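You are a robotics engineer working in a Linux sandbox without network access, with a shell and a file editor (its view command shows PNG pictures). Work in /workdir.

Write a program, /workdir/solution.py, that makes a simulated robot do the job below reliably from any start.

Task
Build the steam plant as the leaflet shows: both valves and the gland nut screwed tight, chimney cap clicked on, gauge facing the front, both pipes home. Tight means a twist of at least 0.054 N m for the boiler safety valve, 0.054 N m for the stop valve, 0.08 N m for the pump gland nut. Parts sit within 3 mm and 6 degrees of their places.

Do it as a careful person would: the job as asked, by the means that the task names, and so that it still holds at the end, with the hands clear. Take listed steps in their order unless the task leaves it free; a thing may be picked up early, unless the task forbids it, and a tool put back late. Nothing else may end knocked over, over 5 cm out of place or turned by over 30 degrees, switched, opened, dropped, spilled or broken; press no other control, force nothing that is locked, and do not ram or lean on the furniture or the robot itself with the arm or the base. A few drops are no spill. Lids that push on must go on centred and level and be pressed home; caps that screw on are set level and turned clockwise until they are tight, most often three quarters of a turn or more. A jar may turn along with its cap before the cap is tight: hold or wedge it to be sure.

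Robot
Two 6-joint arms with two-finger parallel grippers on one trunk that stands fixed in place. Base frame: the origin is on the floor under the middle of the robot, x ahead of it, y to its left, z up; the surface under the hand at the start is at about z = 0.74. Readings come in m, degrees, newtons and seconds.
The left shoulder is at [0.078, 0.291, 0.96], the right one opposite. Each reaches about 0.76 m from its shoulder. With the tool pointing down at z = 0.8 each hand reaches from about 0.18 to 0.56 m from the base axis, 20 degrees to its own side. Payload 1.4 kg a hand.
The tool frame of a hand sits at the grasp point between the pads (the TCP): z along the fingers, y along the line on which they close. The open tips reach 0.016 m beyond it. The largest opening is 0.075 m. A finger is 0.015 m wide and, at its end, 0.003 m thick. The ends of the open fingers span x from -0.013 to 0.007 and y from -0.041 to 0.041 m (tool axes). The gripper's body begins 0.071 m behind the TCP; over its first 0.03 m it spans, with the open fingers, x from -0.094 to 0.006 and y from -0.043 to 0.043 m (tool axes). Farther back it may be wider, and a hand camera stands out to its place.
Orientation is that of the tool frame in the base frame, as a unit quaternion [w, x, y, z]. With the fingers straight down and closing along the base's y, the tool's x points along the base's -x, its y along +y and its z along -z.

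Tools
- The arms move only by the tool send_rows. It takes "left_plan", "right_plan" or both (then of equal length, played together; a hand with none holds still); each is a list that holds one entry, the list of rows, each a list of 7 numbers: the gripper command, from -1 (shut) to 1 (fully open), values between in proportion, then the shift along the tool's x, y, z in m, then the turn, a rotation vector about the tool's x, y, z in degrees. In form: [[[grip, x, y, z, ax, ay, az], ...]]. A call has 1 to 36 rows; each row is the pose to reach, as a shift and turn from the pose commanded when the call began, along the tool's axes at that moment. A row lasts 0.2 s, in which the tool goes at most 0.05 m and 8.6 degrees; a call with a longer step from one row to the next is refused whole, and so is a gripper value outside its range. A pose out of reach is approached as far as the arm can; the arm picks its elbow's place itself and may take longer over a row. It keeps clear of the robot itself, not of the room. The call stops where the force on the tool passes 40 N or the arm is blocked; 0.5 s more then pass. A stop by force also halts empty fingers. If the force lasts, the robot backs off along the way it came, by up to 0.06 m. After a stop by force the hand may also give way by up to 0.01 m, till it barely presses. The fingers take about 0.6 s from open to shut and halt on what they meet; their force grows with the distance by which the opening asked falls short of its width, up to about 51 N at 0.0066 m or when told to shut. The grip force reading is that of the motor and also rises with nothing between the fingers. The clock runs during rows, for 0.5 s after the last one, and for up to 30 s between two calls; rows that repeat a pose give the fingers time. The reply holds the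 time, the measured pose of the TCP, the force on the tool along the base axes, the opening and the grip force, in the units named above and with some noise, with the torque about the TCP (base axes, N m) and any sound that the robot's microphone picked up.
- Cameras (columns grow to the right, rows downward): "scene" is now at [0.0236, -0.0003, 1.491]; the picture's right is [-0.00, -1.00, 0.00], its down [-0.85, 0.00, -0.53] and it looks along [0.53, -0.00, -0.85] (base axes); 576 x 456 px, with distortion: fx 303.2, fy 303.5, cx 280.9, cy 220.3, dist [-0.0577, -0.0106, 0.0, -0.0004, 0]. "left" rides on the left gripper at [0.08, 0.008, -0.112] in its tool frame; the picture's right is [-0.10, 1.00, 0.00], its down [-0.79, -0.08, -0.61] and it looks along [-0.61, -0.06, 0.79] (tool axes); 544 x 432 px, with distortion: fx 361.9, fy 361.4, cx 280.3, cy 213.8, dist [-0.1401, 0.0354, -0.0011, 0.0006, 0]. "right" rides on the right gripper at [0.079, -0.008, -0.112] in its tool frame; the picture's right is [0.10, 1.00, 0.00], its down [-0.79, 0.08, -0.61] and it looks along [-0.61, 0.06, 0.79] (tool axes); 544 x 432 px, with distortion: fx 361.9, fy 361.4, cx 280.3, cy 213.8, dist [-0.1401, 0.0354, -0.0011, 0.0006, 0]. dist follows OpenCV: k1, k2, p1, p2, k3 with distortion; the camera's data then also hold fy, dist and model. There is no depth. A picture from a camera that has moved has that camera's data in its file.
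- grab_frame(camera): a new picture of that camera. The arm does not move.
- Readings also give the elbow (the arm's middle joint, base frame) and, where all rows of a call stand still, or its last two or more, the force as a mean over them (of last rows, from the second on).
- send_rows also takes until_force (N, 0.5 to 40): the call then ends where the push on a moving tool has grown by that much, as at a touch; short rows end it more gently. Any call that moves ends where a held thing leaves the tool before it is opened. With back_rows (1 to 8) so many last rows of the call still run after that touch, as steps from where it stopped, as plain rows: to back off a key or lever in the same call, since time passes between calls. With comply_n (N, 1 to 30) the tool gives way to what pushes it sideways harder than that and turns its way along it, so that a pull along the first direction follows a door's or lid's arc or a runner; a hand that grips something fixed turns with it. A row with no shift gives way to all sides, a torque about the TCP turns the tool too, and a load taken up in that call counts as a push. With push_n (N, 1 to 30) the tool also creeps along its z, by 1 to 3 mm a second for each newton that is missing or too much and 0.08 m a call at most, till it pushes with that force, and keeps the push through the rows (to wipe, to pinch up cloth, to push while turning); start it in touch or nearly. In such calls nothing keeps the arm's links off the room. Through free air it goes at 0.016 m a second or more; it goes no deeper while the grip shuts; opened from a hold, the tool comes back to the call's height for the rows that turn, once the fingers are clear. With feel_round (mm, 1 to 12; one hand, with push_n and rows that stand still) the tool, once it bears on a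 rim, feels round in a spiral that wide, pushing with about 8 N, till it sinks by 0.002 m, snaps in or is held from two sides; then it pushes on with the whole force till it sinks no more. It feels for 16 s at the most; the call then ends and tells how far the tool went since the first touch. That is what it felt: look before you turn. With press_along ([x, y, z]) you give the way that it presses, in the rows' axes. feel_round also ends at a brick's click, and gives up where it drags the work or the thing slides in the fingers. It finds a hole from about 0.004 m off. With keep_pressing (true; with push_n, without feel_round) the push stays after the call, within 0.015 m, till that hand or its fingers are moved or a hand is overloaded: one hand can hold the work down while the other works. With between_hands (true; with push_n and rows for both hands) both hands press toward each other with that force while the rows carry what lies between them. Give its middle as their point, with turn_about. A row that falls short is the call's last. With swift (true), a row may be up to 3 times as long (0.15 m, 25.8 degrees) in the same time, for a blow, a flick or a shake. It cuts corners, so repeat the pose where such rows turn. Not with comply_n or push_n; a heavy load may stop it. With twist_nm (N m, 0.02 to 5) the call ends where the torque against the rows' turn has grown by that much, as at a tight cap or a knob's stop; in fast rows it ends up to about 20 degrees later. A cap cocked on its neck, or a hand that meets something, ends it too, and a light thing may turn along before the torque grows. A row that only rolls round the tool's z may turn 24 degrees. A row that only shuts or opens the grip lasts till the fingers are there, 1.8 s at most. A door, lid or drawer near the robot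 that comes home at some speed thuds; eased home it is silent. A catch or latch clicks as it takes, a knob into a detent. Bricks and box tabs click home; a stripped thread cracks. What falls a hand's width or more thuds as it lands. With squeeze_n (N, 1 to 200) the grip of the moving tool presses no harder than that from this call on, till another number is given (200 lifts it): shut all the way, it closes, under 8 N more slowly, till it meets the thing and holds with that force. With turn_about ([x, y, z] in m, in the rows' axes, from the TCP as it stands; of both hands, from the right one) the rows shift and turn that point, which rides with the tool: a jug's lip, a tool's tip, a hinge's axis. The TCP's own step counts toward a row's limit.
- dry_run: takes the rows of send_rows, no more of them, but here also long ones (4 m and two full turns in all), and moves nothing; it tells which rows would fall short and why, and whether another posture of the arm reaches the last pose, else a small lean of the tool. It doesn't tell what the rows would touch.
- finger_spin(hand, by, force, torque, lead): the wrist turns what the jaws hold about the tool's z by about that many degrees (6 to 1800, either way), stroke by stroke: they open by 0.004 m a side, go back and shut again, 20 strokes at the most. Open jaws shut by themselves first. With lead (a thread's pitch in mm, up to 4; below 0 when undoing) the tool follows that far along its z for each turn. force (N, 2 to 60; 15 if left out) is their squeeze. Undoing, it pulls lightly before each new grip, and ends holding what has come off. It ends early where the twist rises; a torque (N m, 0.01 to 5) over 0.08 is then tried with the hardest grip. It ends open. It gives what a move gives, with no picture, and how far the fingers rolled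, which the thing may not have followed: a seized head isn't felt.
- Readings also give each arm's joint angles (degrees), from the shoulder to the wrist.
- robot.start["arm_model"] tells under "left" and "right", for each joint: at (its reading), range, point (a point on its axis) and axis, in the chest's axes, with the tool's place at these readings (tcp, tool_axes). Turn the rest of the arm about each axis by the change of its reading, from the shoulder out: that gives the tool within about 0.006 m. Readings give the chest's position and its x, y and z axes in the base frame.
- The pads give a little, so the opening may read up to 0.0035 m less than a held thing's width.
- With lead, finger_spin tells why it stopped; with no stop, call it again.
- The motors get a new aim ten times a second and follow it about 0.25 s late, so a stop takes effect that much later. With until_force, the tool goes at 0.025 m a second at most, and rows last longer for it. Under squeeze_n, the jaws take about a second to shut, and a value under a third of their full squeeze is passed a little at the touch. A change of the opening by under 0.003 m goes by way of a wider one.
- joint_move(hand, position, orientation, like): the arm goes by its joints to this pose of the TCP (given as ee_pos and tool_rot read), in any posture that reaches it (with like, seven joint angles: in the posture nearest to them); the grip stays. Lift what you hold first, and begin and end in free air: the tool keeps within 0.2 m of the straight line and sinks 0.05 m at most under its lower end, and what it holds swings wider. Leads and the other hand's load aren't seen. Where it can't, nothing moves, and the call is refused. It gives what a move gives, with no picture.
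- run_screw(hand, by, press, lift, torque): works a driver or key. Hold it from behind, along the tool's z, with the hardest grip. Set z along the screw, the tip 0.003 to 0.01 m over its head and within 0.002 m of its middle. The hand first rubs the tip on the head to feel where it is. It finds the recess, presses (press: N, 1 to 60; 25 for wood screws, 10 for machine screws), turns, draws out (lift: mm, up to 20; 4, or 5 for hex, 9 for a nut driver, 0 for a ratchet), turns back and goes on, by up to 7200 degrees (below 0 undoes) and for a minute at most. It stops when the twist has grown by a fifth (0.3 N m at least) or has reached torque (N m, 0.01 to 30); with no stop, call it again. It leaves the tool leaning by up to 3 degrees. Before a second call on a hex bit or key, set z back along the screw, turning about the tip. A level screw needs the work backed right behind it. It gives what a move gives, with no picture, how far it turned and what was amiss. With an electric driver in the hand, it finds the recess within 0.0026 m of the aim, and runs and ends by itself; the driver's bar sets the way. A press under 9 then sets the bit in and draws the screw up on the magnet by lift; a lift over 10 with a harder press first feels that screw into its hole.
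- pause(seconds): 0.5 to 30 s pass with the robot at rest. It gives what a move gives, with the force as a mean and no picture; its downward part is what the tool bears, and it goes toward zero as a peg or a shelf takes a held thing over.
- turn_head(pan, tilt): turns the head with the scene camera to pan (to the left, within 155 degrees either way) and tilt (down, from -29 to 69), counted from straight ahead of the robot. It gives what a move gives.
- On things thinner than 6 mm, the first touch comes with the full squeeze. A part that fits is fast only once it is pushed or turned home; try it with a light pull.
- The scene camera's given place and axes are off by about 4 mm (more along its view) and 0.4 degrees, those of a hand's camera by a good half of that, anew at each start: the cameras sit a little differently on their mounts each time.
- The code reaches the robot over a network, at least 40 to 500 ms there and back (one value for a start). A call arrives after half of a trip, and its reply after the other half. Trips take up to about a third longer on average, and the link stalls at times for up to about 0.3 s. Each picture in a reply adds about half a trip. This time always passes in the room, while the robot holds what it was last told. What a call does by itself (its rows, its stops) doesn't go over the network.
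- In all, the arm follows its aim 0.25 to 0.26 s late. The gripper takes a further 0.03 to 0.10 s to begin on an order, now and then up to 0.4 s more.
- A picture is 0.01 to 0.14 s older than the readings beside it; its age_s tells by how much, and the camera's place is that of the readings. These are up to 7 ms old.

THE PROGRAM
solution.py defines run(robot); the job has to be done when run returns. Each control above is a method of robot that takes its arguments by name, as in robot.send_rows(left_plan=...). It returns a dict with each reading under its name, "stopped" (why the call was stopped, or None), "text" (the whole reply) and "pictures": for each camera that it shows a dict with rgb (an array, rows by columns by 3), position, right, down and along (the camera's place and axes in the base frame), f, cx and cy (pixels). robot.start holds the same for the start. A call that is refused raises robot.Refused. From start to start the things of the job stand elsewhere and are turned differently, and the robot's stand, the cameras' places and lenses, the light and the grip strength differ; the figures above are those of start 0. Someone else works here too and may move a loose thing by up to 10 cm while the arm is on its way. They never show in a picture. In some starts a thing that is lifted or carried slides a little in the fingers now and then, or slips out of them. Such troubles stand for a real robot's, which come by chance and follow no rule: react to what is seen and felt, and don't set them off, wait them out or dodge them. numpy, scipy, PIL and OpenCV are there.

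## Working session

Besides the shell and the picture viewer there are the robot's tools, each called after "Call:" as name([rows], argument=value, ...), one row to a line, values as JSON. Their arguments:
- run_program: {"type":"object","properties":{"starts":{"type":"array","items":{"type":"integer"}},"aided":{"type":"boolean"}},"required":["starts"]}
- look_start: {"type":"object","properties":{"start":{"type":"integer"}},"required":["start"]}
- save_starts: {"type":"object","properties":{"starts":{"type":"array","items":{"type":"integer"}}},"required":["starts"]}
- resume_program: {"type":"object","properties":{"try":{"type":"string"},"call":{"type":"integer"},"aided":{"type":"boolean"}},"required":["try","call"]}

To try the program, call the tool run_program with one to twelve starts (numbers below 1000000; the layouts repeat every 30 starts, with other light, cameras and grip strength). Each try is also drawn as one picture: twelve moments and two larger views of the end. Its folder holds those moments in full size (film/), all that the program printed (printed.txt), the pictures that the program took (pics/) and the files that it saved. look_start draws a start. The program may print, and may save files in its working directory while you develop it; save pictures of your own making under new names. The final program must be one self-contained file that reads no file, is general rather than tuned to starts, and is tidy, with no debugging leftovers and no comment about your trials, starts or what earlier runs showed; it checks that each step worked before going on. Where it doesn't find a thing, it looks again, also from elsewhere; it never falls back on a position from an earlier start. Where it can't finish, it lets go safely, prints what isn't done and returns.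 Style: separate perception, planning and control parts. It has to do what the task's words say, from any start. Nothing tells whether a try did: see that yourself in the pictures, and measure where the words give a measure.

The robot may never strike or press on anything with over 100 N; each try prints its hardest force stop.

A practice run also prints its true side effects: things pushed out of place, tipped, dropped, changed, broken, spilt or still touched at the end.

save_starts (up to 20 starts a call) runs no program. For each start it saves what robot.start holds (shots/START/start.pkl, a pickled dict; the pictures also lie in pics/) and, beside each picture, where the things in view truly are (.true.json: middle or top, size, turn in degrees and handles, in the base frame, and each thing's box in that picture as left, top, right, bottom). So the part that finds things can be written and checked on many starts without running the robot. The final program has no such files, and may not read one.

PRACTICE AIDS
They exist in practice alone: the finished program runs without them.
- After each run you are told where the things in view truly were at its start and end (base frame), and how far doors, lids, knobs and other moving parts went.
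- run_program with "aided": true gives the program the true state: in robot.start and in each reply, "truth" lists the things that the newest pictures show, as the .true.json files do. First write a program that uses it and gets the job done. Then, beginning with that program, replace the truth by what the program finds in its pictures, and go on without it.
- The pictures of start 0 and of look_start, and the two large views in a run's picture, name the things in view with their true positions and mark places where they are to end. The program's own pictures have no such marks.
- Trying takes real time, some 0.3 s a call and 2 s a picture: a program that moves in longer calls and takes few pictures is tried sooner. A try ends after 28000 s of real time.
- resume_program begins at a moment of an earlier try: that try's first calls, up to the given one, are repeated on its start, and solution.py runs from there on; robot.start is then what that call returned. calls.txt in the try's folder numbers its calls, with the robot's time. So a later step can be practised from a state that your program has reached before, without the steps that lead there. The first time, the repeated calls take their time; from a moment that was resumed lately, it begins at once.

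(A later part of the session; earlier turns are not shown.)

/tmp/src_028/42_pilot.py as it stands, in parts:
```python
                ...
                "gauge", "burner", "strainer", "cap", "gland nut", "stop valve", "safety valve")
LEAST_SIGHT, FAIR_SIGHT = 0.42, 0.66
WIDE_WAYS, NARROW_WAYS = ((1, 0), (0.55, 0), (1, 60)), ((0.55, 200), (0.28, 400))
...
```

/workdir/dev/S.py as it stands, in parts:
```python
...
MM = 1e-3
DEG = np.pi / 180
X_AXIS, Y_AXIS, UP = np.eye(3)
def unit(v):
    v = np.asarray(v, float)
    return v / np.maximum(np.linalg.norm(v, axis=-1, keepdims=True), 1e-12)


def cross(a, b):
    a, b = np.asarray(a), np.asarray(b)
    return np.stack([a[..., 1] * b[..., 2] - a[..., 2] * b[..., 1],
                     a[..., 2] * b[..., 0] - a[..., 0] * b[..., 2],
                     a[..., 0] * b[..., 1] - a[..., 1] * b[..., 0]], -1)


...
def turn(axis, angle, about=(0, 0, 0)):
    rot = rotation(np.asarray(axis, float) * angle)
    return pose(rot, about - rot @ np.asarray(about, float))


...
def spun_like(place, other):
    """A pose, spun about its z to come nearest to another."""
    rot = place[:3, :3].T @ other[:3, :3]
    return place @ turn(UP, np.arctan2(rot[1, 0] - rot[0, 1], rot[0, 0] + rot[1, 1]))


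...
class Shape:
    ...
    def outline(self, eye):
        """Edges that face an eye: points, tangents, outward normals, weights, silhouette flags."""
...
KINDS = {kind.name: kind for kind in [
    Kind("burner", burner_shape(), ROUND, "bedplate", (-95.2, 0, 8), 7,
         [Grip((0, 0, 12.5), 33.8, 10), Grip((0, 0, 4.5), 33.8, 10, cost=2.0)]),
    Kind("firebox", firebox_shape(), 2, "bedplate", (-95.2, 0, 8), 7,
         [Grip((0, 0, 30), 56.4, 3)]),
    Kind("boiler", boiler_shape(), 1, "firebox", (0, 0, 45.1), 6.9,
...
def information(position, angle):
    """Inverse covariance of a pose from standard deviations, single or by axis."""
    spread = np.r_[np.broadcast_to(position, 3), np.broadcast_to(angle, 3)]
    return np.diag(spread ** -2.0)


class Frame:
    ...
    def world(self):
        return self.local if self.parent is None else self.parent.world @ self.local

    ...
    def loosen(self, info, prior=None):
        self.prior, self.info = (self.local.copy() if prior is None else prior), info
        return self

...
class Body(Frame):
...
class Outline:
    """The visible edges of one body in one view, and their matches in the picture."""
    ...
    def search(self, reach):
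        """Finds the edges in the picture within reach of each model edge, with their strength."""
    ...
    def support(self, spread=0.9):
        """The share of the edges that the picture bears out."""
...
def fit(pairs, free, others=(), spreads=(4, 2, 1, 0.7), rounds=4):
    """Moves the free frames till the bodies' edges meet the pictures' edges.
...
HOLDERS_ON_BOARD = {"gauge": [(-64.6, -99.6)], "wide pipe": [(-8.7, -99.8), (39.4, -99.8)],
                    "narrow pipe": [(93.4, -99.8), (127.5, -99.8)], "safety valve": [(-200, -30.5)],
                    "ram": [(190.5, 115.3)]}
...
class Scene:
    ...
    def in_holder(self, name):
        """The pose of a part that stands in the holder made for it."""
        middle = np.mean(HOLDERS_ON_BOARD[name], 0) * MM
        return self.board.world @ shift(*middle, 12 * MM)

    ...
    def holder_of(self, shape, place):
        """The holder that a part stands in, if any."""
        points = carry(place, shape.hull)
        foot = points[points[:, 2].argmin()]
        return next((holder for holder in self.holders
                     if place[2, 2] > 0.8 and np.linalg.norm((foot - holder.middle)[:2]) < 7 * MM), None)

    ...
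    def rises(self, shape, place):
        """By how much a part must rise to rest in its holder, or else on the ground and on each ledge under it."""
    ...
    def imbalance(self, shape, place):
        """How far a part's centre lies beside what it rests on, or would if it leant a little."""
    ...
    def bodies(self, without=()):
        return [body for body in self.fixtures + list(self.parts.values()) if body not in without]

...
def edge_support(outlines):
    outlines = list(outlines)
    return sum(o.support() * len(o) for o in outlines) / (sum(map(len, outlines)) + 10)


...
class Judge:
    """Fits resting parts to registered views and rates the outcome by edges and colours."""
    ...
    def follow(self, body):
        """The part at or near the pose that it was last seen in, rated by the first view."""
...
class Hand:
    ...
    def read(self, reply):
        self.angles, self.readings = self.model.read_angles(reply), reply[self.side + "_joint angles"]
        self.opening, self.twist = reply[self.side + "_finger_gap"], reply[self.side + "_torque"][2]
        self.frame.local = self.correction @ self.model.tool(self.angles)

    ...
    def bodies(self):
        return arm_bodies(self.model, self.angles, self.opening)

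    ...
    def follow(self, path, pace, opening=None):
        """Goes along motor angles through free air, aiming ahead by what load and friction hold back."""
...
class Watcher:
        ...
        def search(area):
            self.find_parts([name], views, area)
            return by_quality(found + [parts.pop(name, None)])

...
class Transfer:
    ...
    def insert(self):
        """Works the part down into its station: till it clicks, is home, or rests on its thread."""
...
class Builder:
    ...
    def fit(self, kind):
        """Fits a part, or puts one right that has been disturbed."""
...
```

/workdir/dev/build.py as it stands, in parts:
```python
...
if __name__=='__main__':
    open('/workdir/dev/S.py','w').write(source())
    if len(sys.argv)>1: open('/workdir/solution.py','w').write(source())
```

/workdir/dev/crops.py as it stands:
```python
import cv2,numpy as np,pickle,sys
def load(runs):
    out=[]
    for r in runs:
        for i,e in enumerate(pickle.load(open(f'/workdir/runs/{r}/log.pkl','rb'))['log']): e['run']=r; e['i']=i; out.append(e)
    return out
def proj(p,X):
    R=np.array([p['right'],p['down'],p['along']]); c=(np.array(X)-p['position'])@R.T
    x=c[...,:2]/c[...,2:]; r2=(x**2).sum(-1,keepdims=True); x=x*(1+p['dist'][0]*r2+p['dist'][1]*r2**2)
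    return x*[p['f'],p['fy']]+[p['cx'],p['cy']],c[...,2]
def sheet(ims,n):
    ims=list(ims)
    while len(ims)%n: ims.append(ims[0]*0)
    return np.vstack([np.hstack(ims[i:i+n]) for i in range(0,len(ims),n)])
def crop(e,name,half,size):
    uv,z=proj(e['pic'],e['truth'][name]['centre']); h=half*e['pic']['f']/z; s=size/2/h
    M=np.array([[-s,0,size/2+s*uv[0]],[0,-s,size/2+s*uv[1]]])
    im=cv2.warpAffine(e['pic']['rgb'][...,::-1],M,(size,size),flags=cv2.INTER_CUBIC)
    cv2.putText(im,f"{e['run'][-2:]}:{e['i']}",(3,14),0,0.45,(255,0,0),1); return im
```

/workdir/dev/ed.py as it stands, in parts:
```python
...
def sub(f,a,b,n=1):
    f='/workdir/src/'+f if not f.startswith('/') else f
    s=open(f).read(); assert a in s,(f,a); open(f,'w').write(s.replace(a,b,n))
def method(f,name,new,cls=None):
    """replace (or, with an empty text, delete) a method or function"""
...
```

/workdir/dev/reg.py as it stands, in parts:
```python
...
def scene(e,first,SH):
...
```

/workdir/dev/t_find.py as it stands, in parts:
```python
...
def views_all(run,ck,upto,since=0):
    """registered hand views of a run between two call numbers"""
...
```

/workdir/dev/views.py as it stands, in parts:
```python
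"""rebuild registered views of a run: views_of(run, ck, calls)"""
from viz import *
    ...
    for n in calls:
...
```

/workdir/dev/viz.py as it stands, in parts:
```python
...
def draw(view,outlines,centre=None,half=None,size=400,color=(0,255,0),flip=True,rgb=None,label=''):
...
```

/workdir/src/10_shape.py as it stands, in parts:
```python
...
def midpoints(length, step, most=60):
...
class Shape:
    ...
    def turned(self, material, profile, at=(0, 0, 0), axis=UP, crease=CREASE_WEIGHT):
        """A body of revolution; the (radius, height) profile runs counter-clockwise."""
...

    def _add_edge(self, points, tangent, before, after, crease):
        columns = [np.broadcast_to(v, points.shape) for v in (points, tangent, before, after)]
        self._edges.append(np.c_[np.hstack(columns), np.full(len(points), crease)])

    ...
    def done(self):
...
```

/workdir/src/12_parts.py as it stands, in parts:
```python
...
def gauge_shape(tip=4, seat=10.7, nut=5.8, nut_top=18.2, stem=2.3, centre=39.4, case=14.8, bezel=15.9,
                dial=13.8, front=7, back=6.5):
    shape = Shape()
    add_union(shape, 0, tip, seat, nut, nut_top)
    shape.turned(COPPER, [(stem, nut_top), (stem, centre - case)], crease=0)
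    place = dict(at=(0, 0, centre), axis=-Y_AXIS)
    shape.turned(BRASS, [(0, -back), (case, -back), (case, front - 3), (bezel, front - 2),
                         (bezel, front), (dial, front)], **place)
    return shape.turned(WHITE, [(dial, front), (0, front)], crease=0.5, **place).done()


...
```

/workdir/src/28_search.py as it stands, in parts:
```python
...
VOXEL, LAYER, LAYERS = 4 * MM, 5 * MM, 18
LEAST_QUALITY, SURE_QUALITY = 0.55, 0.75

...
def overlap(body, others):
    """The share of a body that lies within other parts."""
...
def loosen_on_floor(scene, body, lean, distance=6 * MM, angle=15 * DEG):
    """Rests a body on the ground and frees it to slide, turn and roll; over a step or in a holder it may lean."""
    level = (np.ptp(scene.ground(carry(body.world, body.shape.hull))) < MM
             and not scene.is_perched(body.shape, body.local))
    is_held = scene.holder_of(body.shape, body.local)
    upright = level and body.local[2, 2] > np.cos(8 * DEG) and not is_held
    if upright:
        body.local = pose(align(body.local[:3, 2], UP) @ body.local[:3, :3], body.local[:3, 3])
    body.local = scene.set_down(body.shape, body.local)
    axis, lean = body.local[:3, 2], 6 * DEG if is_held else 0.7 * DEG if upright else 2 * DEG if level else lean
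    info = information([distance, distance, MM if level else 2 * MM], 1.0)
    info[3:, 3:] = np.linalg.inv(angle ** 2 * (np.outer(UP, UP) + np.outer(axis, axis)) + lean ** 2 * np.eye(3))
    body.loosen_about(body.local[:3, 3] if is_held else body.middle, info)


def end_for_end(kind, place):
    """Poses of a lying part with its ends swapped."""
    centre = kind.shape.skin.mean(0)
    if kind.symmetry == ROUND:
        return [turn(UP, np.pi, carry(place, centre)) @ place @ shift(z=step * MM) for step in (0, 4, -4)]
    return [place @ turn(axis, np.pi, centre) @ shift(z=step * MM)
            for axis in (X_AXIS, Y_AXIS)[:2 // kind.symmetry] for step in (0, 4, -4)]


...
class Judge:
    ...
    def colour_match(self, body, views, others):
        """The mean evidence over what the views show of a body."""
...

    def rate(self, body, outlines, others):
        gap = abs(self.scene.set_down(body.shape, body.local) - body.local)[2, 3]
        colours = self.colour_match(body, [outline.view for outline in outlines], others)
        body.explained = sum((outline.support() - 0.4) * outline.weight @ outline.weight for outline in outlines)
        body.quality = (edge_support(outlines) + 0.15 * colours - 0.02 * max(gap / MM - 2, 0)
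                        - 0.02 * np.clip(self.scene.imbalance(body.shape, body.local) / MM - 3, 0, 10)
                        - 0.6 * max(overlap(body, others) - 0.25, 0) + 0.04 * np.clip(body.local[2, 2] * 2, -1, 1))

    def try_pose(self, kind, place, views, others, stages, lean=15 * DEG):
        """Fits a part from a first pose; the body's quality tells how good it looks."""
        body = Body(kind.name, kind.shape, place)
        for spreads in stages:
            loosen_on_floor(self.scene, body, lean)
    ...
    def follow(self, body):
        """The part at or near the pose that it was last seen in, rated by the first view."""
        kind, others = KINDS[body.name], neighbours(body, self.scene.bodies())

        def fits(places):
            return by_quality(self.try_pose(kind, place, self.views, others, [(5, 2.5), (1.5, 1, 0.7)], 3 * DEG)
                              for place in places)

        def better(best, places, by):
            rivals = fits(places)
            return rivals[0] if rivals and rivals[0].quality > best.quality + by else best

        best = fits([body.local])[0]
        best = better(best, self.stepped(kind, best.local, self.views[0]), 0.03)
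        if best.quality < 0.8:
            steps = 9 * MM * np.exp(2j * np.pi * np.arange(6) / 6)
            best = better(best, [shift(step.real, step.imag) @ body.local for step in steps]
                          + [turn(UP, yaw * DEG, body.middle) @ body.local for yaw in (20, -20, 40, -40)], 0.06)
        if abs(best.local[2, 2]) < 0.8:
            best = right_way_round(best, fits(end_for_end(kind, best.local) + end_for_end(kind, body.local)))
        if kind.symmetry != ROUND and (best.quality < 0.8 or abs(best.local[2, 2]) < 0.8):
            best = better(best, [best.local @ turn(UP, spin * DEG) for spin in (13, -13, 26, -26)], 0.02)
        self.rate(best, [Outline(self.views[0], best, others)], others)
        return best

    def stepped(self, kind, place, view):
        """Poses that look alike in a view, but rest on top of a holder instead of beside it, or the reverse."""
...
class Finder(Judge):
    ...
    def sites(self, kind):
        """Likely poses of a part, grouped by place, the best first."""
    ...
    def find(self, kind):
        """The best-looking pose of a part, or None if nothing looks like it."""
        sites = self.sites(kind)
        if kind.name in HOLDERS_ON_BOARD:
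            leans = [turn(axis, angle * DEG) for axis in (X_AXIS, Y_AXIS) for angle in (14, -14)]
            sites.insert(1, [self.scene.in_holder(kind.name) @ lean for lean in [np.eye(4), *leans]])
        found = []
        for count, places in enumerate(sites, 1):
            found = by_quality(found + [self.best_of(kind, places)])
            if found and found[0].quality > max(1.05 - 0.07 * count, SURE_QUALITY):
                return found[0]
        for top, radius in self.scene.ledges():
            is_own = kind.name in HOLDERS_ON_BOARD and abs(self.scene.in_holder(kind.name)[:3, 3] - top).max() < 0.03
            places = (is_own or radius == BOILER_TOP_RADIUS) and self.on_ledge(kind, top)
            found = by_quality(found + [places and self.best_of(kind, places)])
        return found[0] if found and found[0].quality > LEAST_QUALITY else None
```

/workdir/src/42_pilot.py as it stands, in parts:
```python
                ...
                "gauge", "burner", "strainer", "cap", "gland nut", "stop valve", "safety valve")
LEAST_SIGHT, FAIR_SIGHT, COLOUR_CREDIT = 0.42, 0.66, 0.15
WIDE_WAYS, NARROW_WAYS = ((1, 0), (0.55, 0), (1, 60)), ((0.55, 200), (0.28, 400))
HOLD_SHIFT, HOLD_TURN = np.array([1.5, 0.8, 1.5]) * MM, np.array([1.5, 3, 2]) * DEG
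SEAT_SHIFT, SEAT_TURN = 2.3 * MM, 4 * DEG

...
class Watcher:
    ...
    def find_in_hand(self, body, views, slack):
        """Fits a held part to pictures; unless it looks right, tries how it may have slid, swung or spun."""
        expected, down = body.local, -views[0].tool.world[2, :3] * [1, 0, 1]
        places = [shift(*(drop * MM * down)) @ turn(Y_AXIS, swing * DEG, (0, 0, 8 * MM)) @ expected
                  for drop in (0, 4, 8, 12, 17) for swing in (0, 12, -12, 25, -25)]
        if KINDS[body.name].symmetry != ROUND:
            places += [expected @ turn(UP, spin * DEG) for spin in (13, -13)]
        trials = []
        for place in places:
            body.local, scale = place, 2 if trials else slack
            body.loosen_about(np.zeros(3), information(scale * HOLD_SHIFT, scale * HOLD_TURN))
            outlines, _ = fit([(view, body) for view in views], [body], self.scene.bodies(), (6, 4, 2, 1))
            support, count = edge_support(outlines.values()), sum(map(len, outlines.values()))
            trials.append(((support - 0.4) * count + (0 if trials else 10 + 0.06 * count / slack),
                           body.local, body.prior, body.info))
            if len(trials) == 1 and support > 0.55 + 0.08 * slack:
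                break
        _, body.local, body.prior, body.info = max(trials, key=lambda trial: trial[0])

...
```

View /tmp/v.jpg

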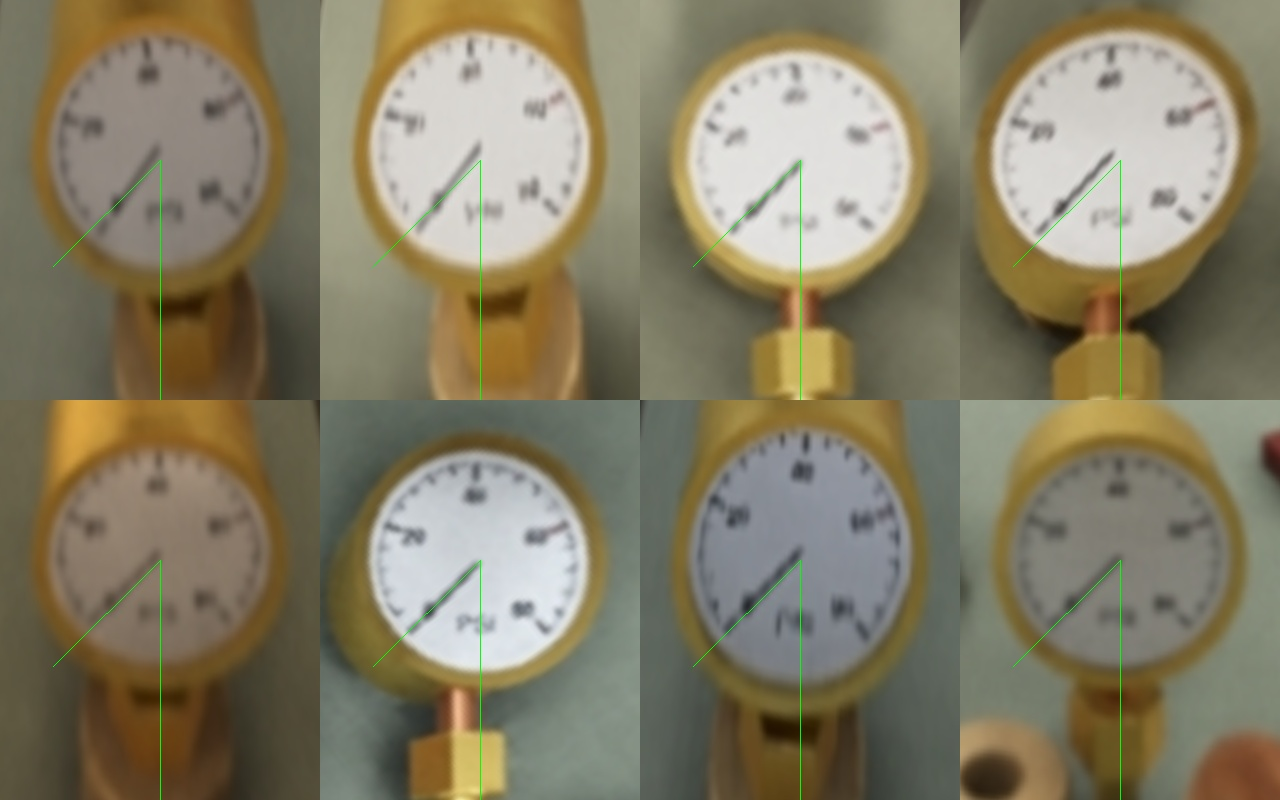

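```bash
cd /workdir; cat > /tmp/e.py <<'E'
import sys; sys.path.insert(0,'/workdir/dev')
from ed import *
sub('10_shape.py','''    def _add_edge(self''','''    def line(self, start, end, normal, width=1.0):
        """A straight line drawn on the surface."""
        run = end - start
        points = start + np.outer(midpoints(np.linalg.norm(run) * MM, self.edge_step * 0.7), run)
        for side in (0.5, -0.5):
            self._add_edge((points + side * width * cross(normal, unit(run))) * MM, unit(run), normal, normal, 1.0)
        return self

    def _add_edge(self''')
sub('12_parts.py','''    return shape.turned(WHITE, [(dial, front), (0, front)], crease=0.5, **place).done()''','''    hub = np.array([0, -front, centre])
    for angle, inner in (225, 0), (157.5, 10.4), (90, 10.4), (22.5, 10.4), (-45, 10.4):
        ray = np.array([np.cos(angle * DEG), 0, np.sin(angle * DEG)])
        shape.line(hub + inner * ray, hub + 12.6 * ray, -Y_AXIS)
    return shape.turned(WHITE, [(dial, front), (0, front)], crease=0.5, **place).done()''')
sub('42_pilot.py','''            places += [expected @ turn(UP, spin * DEG) for spin in (13, -13)]
''','''            places += [expected @ turn(UP, spin * DEG) for spin in (13, -13)]
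            places += [turn(X_AXIS, roll * DEG, PADS) @ expected for roll in (7, -7, 14, -14)]
''')
sub('42_pilot.py','turn(Y_AXIS, swing * DEG, (0, 0, 8 * MM))','turn(Y_AXIS, swing * DEG, PADS)')
sub('42_pilot.py','SEAT_SHIFT, SEAT_TURN =','PADS = np.array([0, 0, 8]) * MM\nSEAT_SHIFT, SEAT_TURN =')
E
python3 /tmp/e.py; python3 dev/build.py; dev/py /tmp/a.py
```

```text
030_start133 0.9223737680082633 0.9971373222371076
030_start118 0.9268727372118719 0.9923083627841116
030_start118 1.0211936127320829 0.053222030196060706
030_start118 0.9819634212640552 0.010142706922342207
030_start97 1.0014312021067742 0.9999764567922936
030_start93 0.881879261443109 0.004158283746339861
030_start148 0.9430327581555722 0.9926600412518268
030_start94 0.9751742526193952 0.9999981745642478
```

View /tmp/v.jpg

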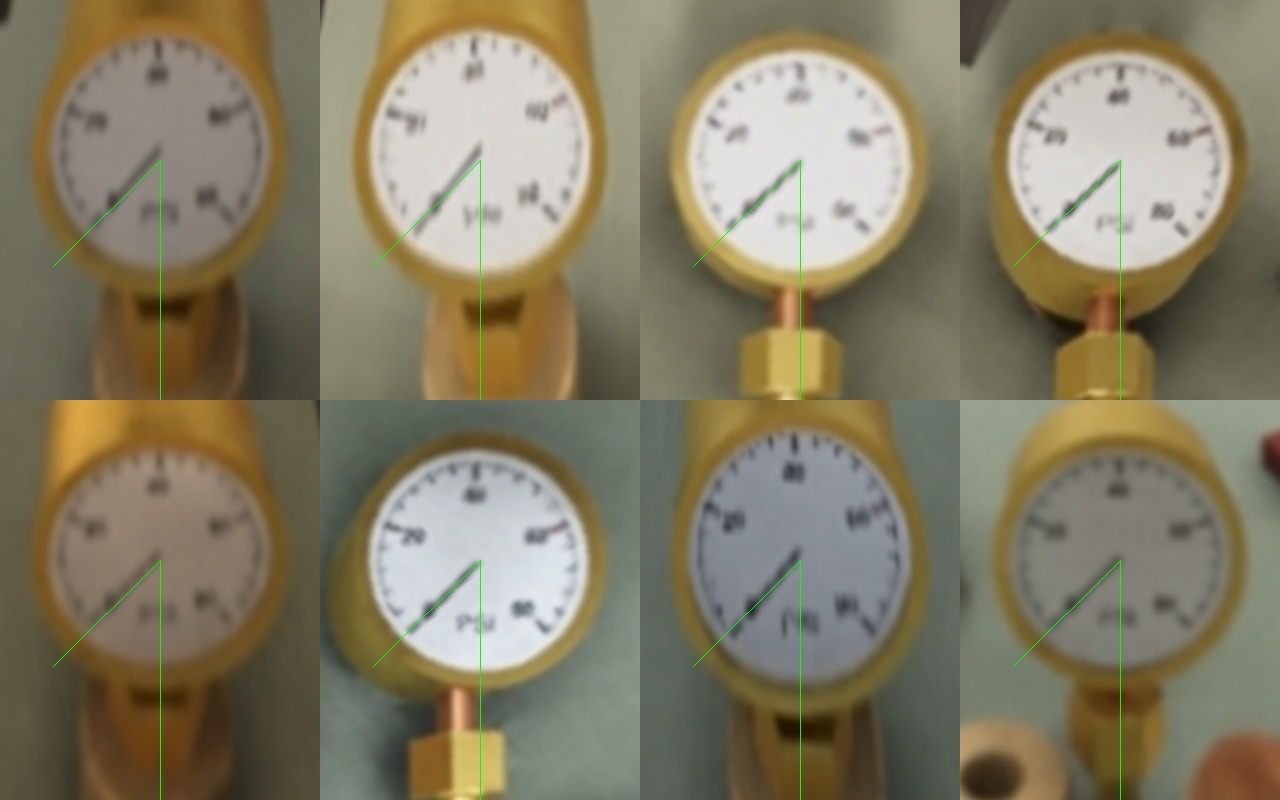

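```bash
cd /workdir; cat > /tmp/a.py <<'E'
from t_find import *
from viz import *
ims=[]
for run in '030_start133','030_start118','030_start148','030_start97':
    L=open(f'/workdir/runs/{run}/log.txt').read(); ck=int(re.search(r'\[(\d+)\] === LEG gauge',L).group(1)); z=int(re.findall(r'\[(\d+)\] sight gauge',L)[1]); a=z-1
    B,vs=views_all(run,ck,z,a)
    for n,b in B.scene.parts.items(): b.shape=KINDS[n].shape
    v=vs[-1]; v.screens=[]; b=Judge(B.scene,[v]).follow(B.scene.parts['gauge'])
    print(run,b.quality,b.world[:3,2],(b.world-B.scene.in_holder('gauge'))[:3,3]*1e3,'ck',B.scene.parts['gauge'].world[:3,2])
    ims.append(draw(v,[Outline(v,b,B.scene.bodies())],b.middle,.03,400))
    u=Body('gauge',b.shape,spun_like(B.scene.in_holder('gauge'),b.world)); u.loosen(information([2*MM,2*MM,.3*MM],[.2*DEG,.2*DEG,5*DEG])); o,_=fit([(v,u)],[u],B.scene.bodies()); print('  upright',edge_support(o.values()),edge_support([Outline(v,b,B.scene.bodies())]),(u.world-B.scene.in_holder('gauge'))[:3,3]*1e3)
    ims.append(draw(v,[Outline(v,u,B.scene.bodies())],b.middle,.03,400))
cv2.imwrite('/tmp/v.jpg',sheet(ims,4))
E
dev/py /tmp/a.py; ls dev/*.py | tr '\n' ' '; grep -h -i "gauge" runs/030_start{133,118,148}/calls.txt | head -3
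```

```text
030_start133 0.9223737680082633 [-0.07 -0.03  1.  ] [1.99 1.71 0.6 ] ck [-0.05 -0.15  0.99]
  upright 0.6764253738494135 0.6180006651531761 [-0.16  0.41 -0.01]
030_start118 0.9268727372118719 [-0.1  -0.08  0.99] [2.85 3.47 1.04] ck [-0.06 -0.13  0.99]
  upright 0.7009631556553847 0.6461114356456122 [-0.22  0.42  0.02]
030_start148 0.9430327581555722 [-0.12 -0.04  0.99] [4.9  1.88 0.28] ck [-0.03 -0.    1.  ]
  upright 0.6956578808055238 0.7262581567491129 [-0.12  0.51 -0.06]
030_start97 1.0014312021067742 [ 0.   -0.01  1.  ] [-0.11  0.64 -0.2 ] ck [-0.02  0.05  1.  ]
  upright 0.6624035146260331 0.6668804561967656 [-0.11  0.45  0.02]
dev/S.py dev/build.py dev/calib.py dev/calib2.py dev/calib3.py dev/calib4.py dev/cover.py dev/crops.py dev/det.py dev/dl.py dev/drops.py dev/ed.py dev/fing.py dev/fing2.py dev/fing3.py dev/harness.py dev/kin.py dev/label.py dev/leads.py dev/lying.py dev/mc.py dev/mc2.py dev/mkscenes.py dev/pic.py dev/plot.py dev/raw.py dev/rec.py dev/reg.py dev/replay.py dev/resurvey.py dev/routes.py dev/row.py dev/seats.py dev/show.py dev/stack.py dev/steps.py dev/steps2.py dev/stretch.py dev/strokes.py dev/t1.py dev/t2.py dev/t3.py dev/t94.py dev/t98.py dev/t_find.py dev/tab.py dev/top.py dev/tq.py dev/tune.py dev/views.py dev/viz.py dev/why.py 
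```

View /tmp/v.jpg

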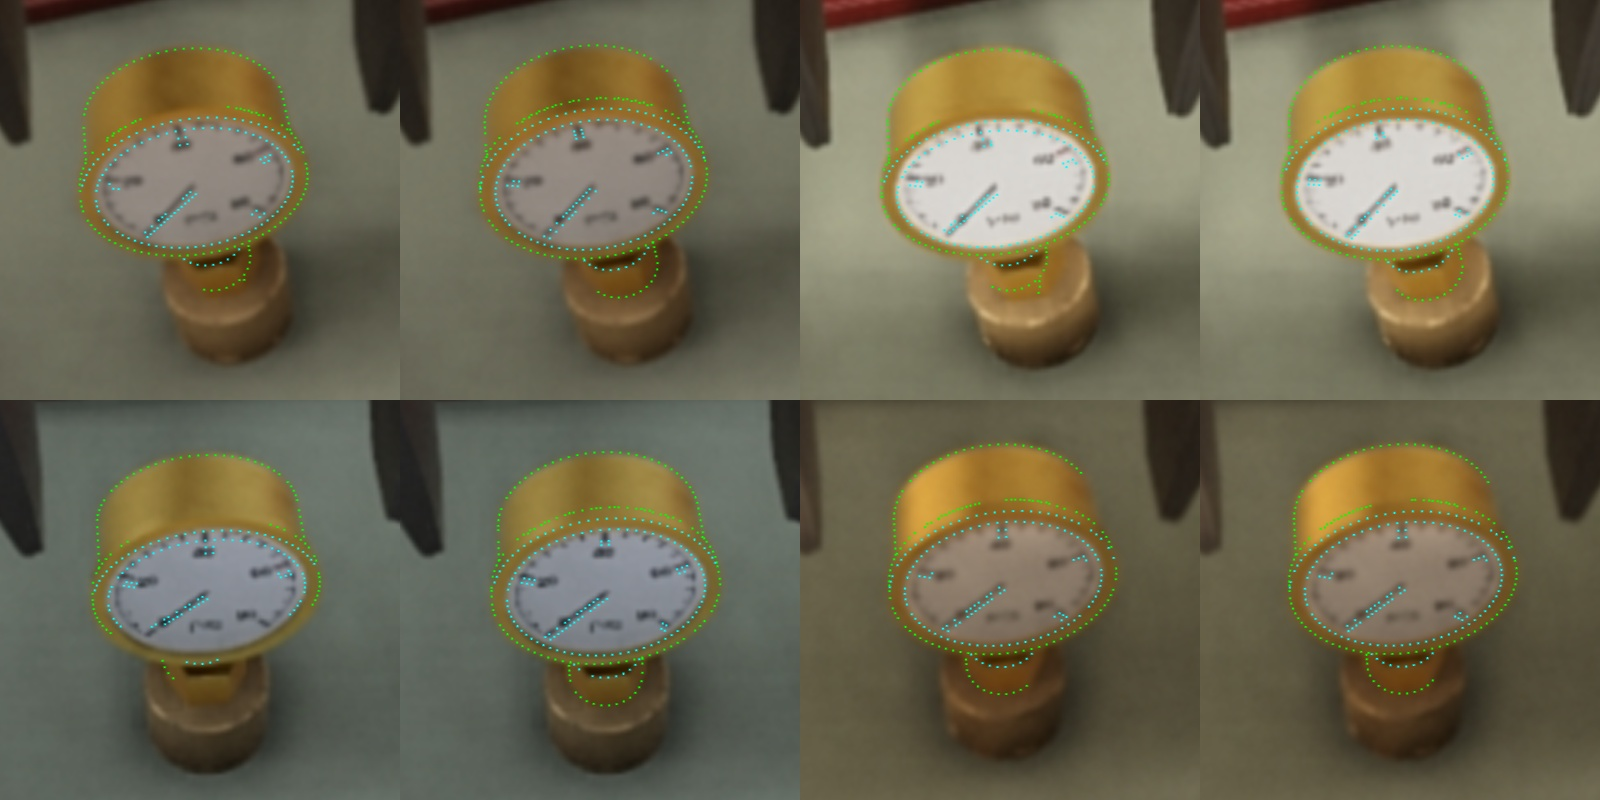

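```bash
cd /workdir; cat > /tmp/e.py <<'E'
import sys; sys.path.insert(0,'/workdir/dev')
from ed import *
sub('12_parts.py','''(bezel, front), (dial, front)], **place)''','''(bezel, front), (dial, front)], crease=0.2, **place)''')
sub('28_search.py','''    upright = level and body.local[2, 2] > np.cos(8 * DEG) and not is_held
''','''    upright = level and body.local[2, 2] > np.cos((2.5 if is_held else 8) * DEG)
''')
sub('28_search.py','6 * DEG if is_held else 0.7 * DEG if upright else 2 * DEG','0.7 * DEG if upright else 6 * DEG if is_held else 2 * DEG')
sub('28_search.py','''def end_for_end(''','''def leanings(place):
    """A part's pose in its holder: upright, and leaning to each side."""
    return [place] + [place @ turn(axis, angle * DEG) for axis in (X_AXIS, Y_AXIS) for angle in (13, -13)]


def end_for_end(''')
sub('28_search.py','''            leans = [turn(axis, angle * DEG) for axis in (X_AXIS, Y_AXIS) for angle in (14, -14)]
            sites.insert(1, [self.scene.in_holder(kind.name) @ lean for lean in [np.eye(4), *leans]])
''','''            sites.insert(1, leanings(self.scene.in_holder(kind.name)))
''')
sub('28_search.py','''        best = better(best, self.stepped(''','''        if kind.name in HOLDERS_ON_BOARD and self.scene.holder_of(kind.shape, best.local):
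            best = better(best, leanings(spun_like(self.scene.in_holder(kind.name), best.local)), 0.01)
        best = better(best, self.stepped(''')
sub('28_search.py','''                        - 0.6 * max(overlap(body, others) - 0.25, 0) + 0.04 * np.clip(body.local[2, 2] * 2, -1, 1))''','''                        - 0.6 * max(overlap(body, others) - 0.25, 0)
                        + np.interp(body.local[2, 2], (-0.5, 0.5, 0.997, 0.999), (-0.04, 0.02, 0.02, 0.05)))''')
E
python3 /tmp/e.py; python3 dev/build.py; dev/py /tmp/a.py; cat dev/detall.sh; cat dev/det.py | head -40
```

```text
030_start133 1.0109606778458642 [ 0.   -0.03  1.  ] [ 0.05  1.58 -0.32] ck [-0.05 -0.15  0.99]
  upright 0.6817411206476826 0.6739781389857836 [-0.15  0.41 -0.02]
030_start118 1.0238671740083383 [ 0.01 -0.    1.  ] [-0.32  0.5  -0.07] ck [-0.06 -0.13  0.99]
  upright 0.7055339525414825 0.7036321968212466 [-0.22  0.43  0.01]
030_start148 1.0318612472691042 [ 0.01 -0.    1.  ] [-0.13  0.58 -0.28] ck [-0.03 -0.    1.  ]
  upright 0.7024949852520046 0.7035962269443115 [-0.13  0.51 -0.07]
030_start97 1.0137665621732017 [ 0.   -0.01  1.  ] [-0.05  0.74 -0.24] ck [-0.02  0.05  1.  ]
  upright 0.671228737133208 0.6704424454986467 [-0.1   0.45  0.01]
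cd /workdir/dev; rm -f /tmp/det*.png; python3 det.py 1 2 3 8 10 12 > /tmp/d1 & python3 det.py 9 15 20 21 24 29 >/tmp/d2; wait
cat /tmp/d1 /tmp/d2 | tr '|' '\n' | grep -E '!!|NONE|vol| 0\.[0-7][0-9] ' | tr '\n' '|'
python3 - <<'F'
import cv2,glob
from crops import sheet
t=[]
for f in sorted(glob.glob('/tmp/det*.png')):
    im=cv2.imread(f); t+=[im[y:y+200,x:x+200] for y in range(0,im.shape[0],200) for x in range(0,1600,200) if im[y:y+200,x:x+200].any()]
cv2.imwrite('/tmp/a.png',sheet(t,8))
F
from replay import *
from label import to_world
ORDER='boiler,firebox,tank,pump,wide pipe,narrow pipe,lid,chimney,ram,gauge,burner,strainer,cap,gland nut,stop valve,safety valve'.split(',')
TN={v.replace('_',' ').replace('nut','gland nut'):k for k,v in NAMES.items()}
def bbox_c(b): p=carry(b.world,b.shape.hull); return (p.min(0)+p.max(0))/2
if __name__=='__main__':
  for s in sys.argv[1:]:
    r,rig,sc,vs=survey(f'/workdir/runs/010_start{s}/rec.pkl'); W=to_world(r,sc); t0=time.time()
    F=Finder(sc,vs,(.2,-.56),(.86,.68)); line=f'{s} vol {time.time()-t0:.1f}'; ims=[]
    for n in ORDER:
        t0=time.time(); b=F.find(KINDS[n]); q=b and b.quality; t=r['truth'].get(TN[n])
        if b is None: line+=f' | {n} NONE'; continue
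        sc.parts[n]=b; F.exclude(b); e=np.linalg.norm(carry(W,t['centre'])-carry(b.world,b.shape.middle))*1e3 if t else -1; tilt=np.arccos(b.world[2,2])/DEG
        k=KINDS[n].symmetry; ye=wrap((heading(b.world[:3,0])-t['yaw']*DEG)*k)/k/DEG if t and k and tilt<45 else 0
        bad=e>2.5 or e<0 or abs(tilt-t['tilt'])>4 or abs(ye)>3 or q<.7
        line+=f" | {n} {q:.2f} {time.time()-t0:.1f}s"+(f" !!e{e:.1f} t{tilt:.0f}/{t and t['tilt']} y{ye:.0f}" if bad else '')
        if bad:
            for v in best_views(vs,b,[],2): ims.append(draw(v,[Outline(v,b)],b.middle,b.shape.radius*1.5,200,label=f'{s} {n}'))
    print(line,flush=True)
    if ims: cv2.imwrite(f'/tmp/det{s}.png',sheet(ims,8))
```

```bash
cd /workdir; cat > /tmp/e.py <<'E'
import sys; sys.path.insert(0,'/workdir/dev')
from ed import *
method('28_search.py','rate','''
    def rate(self, body, outlines, others):
        """Notes how well a body looks, less what speaks against its resting so."""
        scene, shape, place = self.scene, body.shape, body.local
        colours = self.colour_match(body, [outline.view for outline in outlines], others)
        doubt = (0.02 * max(abs(scene.rises(shape, place)).min() / MM - 2, 0)
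                 + 0.02 * np.clip(scene.imbalance(shape, place) / MM - 3, 0, 10)
                 + 0.6 * max(overlap(body, others) - 0.25, 0) - 0.04 * np.clip(2 * place[2, 2], -1, 1)
                 + 0.03 * bool(place[2, 2] < 0.999 and scene.holder_of(shape, place)))
        body.quality = edge_support(outlines) + COLOUR_CREDIT * colours - doubt
        body.explained = sum((outline.support() - 0.4) * outline.weight @ outline.weight for outline in outlines)
''')
sub('28_search.py','LEAST_QUALITY, SURE_QUALITY = 0.55, 0.75','LEAST_QUALITY, SURE_QUALITY, COLOUR_CREDIT = 0.55, 0.75, 0.15')
sub('42_pilot.py','LEAST_SIGHT, FAIR_SIGHT, COLOUR_CREDIT = 0.42, 0.66, 0.15','LEAST_SIGHT, FAIR_SIGHT = 0.42, 0.66')
E
python3 /tmp/e.py; python3 dev/build.py; time bash dev/detall.sh; echo; bash dev/lq.sh 030_start128 485 545 190 | grep -v "^\[[0-9]*\] [0-9]* [lr]\(0.0\|74.7\|75.0\) F" | cut -c1-190 | head -60
```

```text
1 vol 3.9 |2 vol 3.5 |3 vol 3.7 |8 vol 3.8 | ram 0.86 1.1s !!e2.5 t82/85 y0 | gauge 1.00 1.4s !!e2.1 t82/71 y0 |10 vol 3.8 |12 vol 3.9 |9 vol 4.0 |15 vol 3.5 |20 vol 3.6 |21 vol 3.9 | tank 0.79 4.6s !!e4.8 t1/0 y-0 | strainer 0.79 1.6s !!e4.9 t89/90 y0 | safety valve 0.89 0.9s !!e2.3 t12/0 y0|24 vol 3.9 |29 vol 3.8 |
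[486] 18 l53.0 F[-6 1 -4] off[-1.6 -0 14.5] rot[0.5 0.5 0] 
[488] measure pump q 0.72 in hand [0.3 0.1 -0.3] [0 0 -0.3] [0.9, 0.86] l53.0 F[-6 1 -4] off[-3.8 -0.5 14.1] rot[0.3 0.4 0.1] TRUE [0.516, 0.158, 0.808] yaw -90.0 tilt 1
[489] 2 l53.0 F[-4 1 -3] off[0.3 -0.1 11.9] rot[0.2 -0 0] 
[490] 2 l53.0 F[1 -1 -2] off[0.9 1 12.4] rot[0.1 -0.1 0.1] 
[491] 2 l53.0 F[-4 0 -2] off[-2.3 0.9 7.2] rot[-0.1 0.1 -0.2] 
[492] 2 l53.0 F[4 -0 -2] off[2.2 -1.3 12.2] rot[-0.5 -0.6 -0.2] 
[493] 3 l53.0 F[3 -1 -1] off[-1.2 0.2 7.1] rot[-0.2 0.1 -0.2] 
[494] 20 l53.0 F[4 -1 -2] off[-0.1 0.1 1.2] rot[-0.2 0.2 0.1] 
[495] 10 l53.0 F[3 -2 2] off[0.5 0.6 -1] rot[-0.1 0 -0.1] 
[496] 2 l53.0 F[-0 1 -4] off[-0.6 0.2 0.4] rot[-0.2 0 -0.1] 
[498] measure pump q 0.69 in hand [0.1 0 -0.1] [-0 -0.3 0] [0.88, 0.88] l53.0 F[-0 1 -4] off[-0.3 0.3 0.1] rot[-0.2 -0.2 -0.1] TRUE [0.519, 0.159, 0.794] yaw -90.0 tilt 0
[499] 2 l53.0 F[2 -1 0] off[0.8 -0.2 -0.7] rot[-0.3 -0.4 -0.1] 
[500] 1 l65.0 F[2 -0 -0] tcp-part[-0.7 -0.1 -0.7] 
[501] 3 l65.0 F[-3 0 -2] tcp-part[0.2 -0.2 34] 
[502] 2 l65.0 F[-6 1 -2] tcp-part[26.2 -7 70] 
[503] 2 l65.0 F[-8 2 -2] tcp-part[25.4 -6.9 63.5] 
[503] NOTE reset follow [-0 1 -1 7 0 0] 
[506] CONFIRM pump False q 0.65 base q [0.05, 0.86] [-2.2 -7.1 1 0.6 -0.3 -0.1] TRUE [0.519, 0.159, 0.793] yaw -90.0 tilt 0 UNREGISTERED
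[511] CONFIRM pump False q 0.40 base q [0.05, 0.86, 0.12, 0.82] [-2.1 -7.3 0.6 0.6 -0.3 -0.1] TRUE [0.519, 0.159, 0.793] yaw -90.0 tilt 0
[511] TROUBLE pump is not on its seat TRUE [0.519, 0.159, 0.793] yaw -90.0 tilt 0 
[529] CONFIRM pump True q 0.71 base q [0.92, 0.91] [0.3 0.2 0.1 0.1 0.2 -0.6] TRUE [0.519, 0.159, 0.793] yaw -90.0 tilt 0
[529] FOUND pump [515.44 163.28 793.2] q 0.86 TRUE [0.519, 0.159, 0.793] yaw -90.0 tilt 0 
[537] CONFIRM firebox True q 0.80 base q [0.86, 0.9, 0.73, 0.82] [0.2 -0.5 -0.3 0.1 -0.2 -0.6] TRUE [0.519, 0.265, 0.783] yaw 89.0 tilt 0
[537] CONFIRM boiler True q 0.75 base q [0.66, 0.85, 0.43, 0.8] [0.1 -0.6 0.1 0.1 -0.1 -1.2] TRUE [0.519, 0.257, 0.852] yaw -91.0 tilt 0 
[537] CONFIRM safety valve True q 0.65 base q [0.59, 0.73, 0.4, 0.71] [-0.9 0 -0.3 -2.2 2 0] TRUE [0.519, 0.285, 0.909] yaw -151.0 tilt 0 
[537] CONFIRM stop valve False q 0.63 base q [0.59, 0.73, 0.4, 0.71] [-0.2 -1.1 -2.2 -0.8 0.1 0] TRUE [0.519, 0.246, 0.908] yaw -144.0 tilt 0 
[542] CONFIRM stop valve True q 0.72 base q [0.59, 0.73, 0.4, 0.71, 0.63, 0.83] [0.1 -0.7 0.1 -0.8 0.1 -0] TRUE [0.519, 0.246, 0.908] yaw -144.0 tilt 0
[542] CONFIRM gauge True q 0.64 base q [0.59, 0.73, 0.4, 0.71] [-1.3 -0.6 -0.1 0.1 0.9 -2.9] TRUE [0.482, 0.266, 0.897] yaw -93.0 tilt 0 
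[542] CONFIRM chimney True q 0.81 base q [0.59, 0.73, 0.4, 0.71] [-0.3 -1.2 -0.5 -0.4 1.5 0] TRUE [0.519, 0.265, 0.927] yaw -113.0 tilt 0 
[542] CONFIRM cap True q 0.57 base q [0.44, 0.4, 0.65, 0.0] [0.2 -1 -0.6 1.1 1.4 0] TRUE [0.519, 0.265, 0.964] yaw -103.0 tilt 0 
[542] CONFIRM tank True q 0.77 base q [0.86, 0.9, 0.73, 0.82] [-0.1 -0.1 -0.2 -0.2 0.2 0.2] TRUE [0.519, 0.079, 0.788] yaw -90.0 tilt 0 
[542] CONFIRM pump True q 0.72 base q [0.86, 0.9, 0.73, 0.82] [-0.2 -0.2 0 0 0.1 0.2] TRUE [0.519, 0.159, 0.793] yaw -90.0 tilt 0 
[542] NOTE review [] 
[542] === LEG strainer left final pick 30@-45 put 30@0 width 18 
[544] 12 l29.8 F[-3 2 -0] tcp-part[-31.9 32.3 76.8] 
[545] sight strainer q 0.83 moved [-0 -0.1 -0.3]
real	2m0.973s
user	3m49.205s
sys	0m0.957s
```

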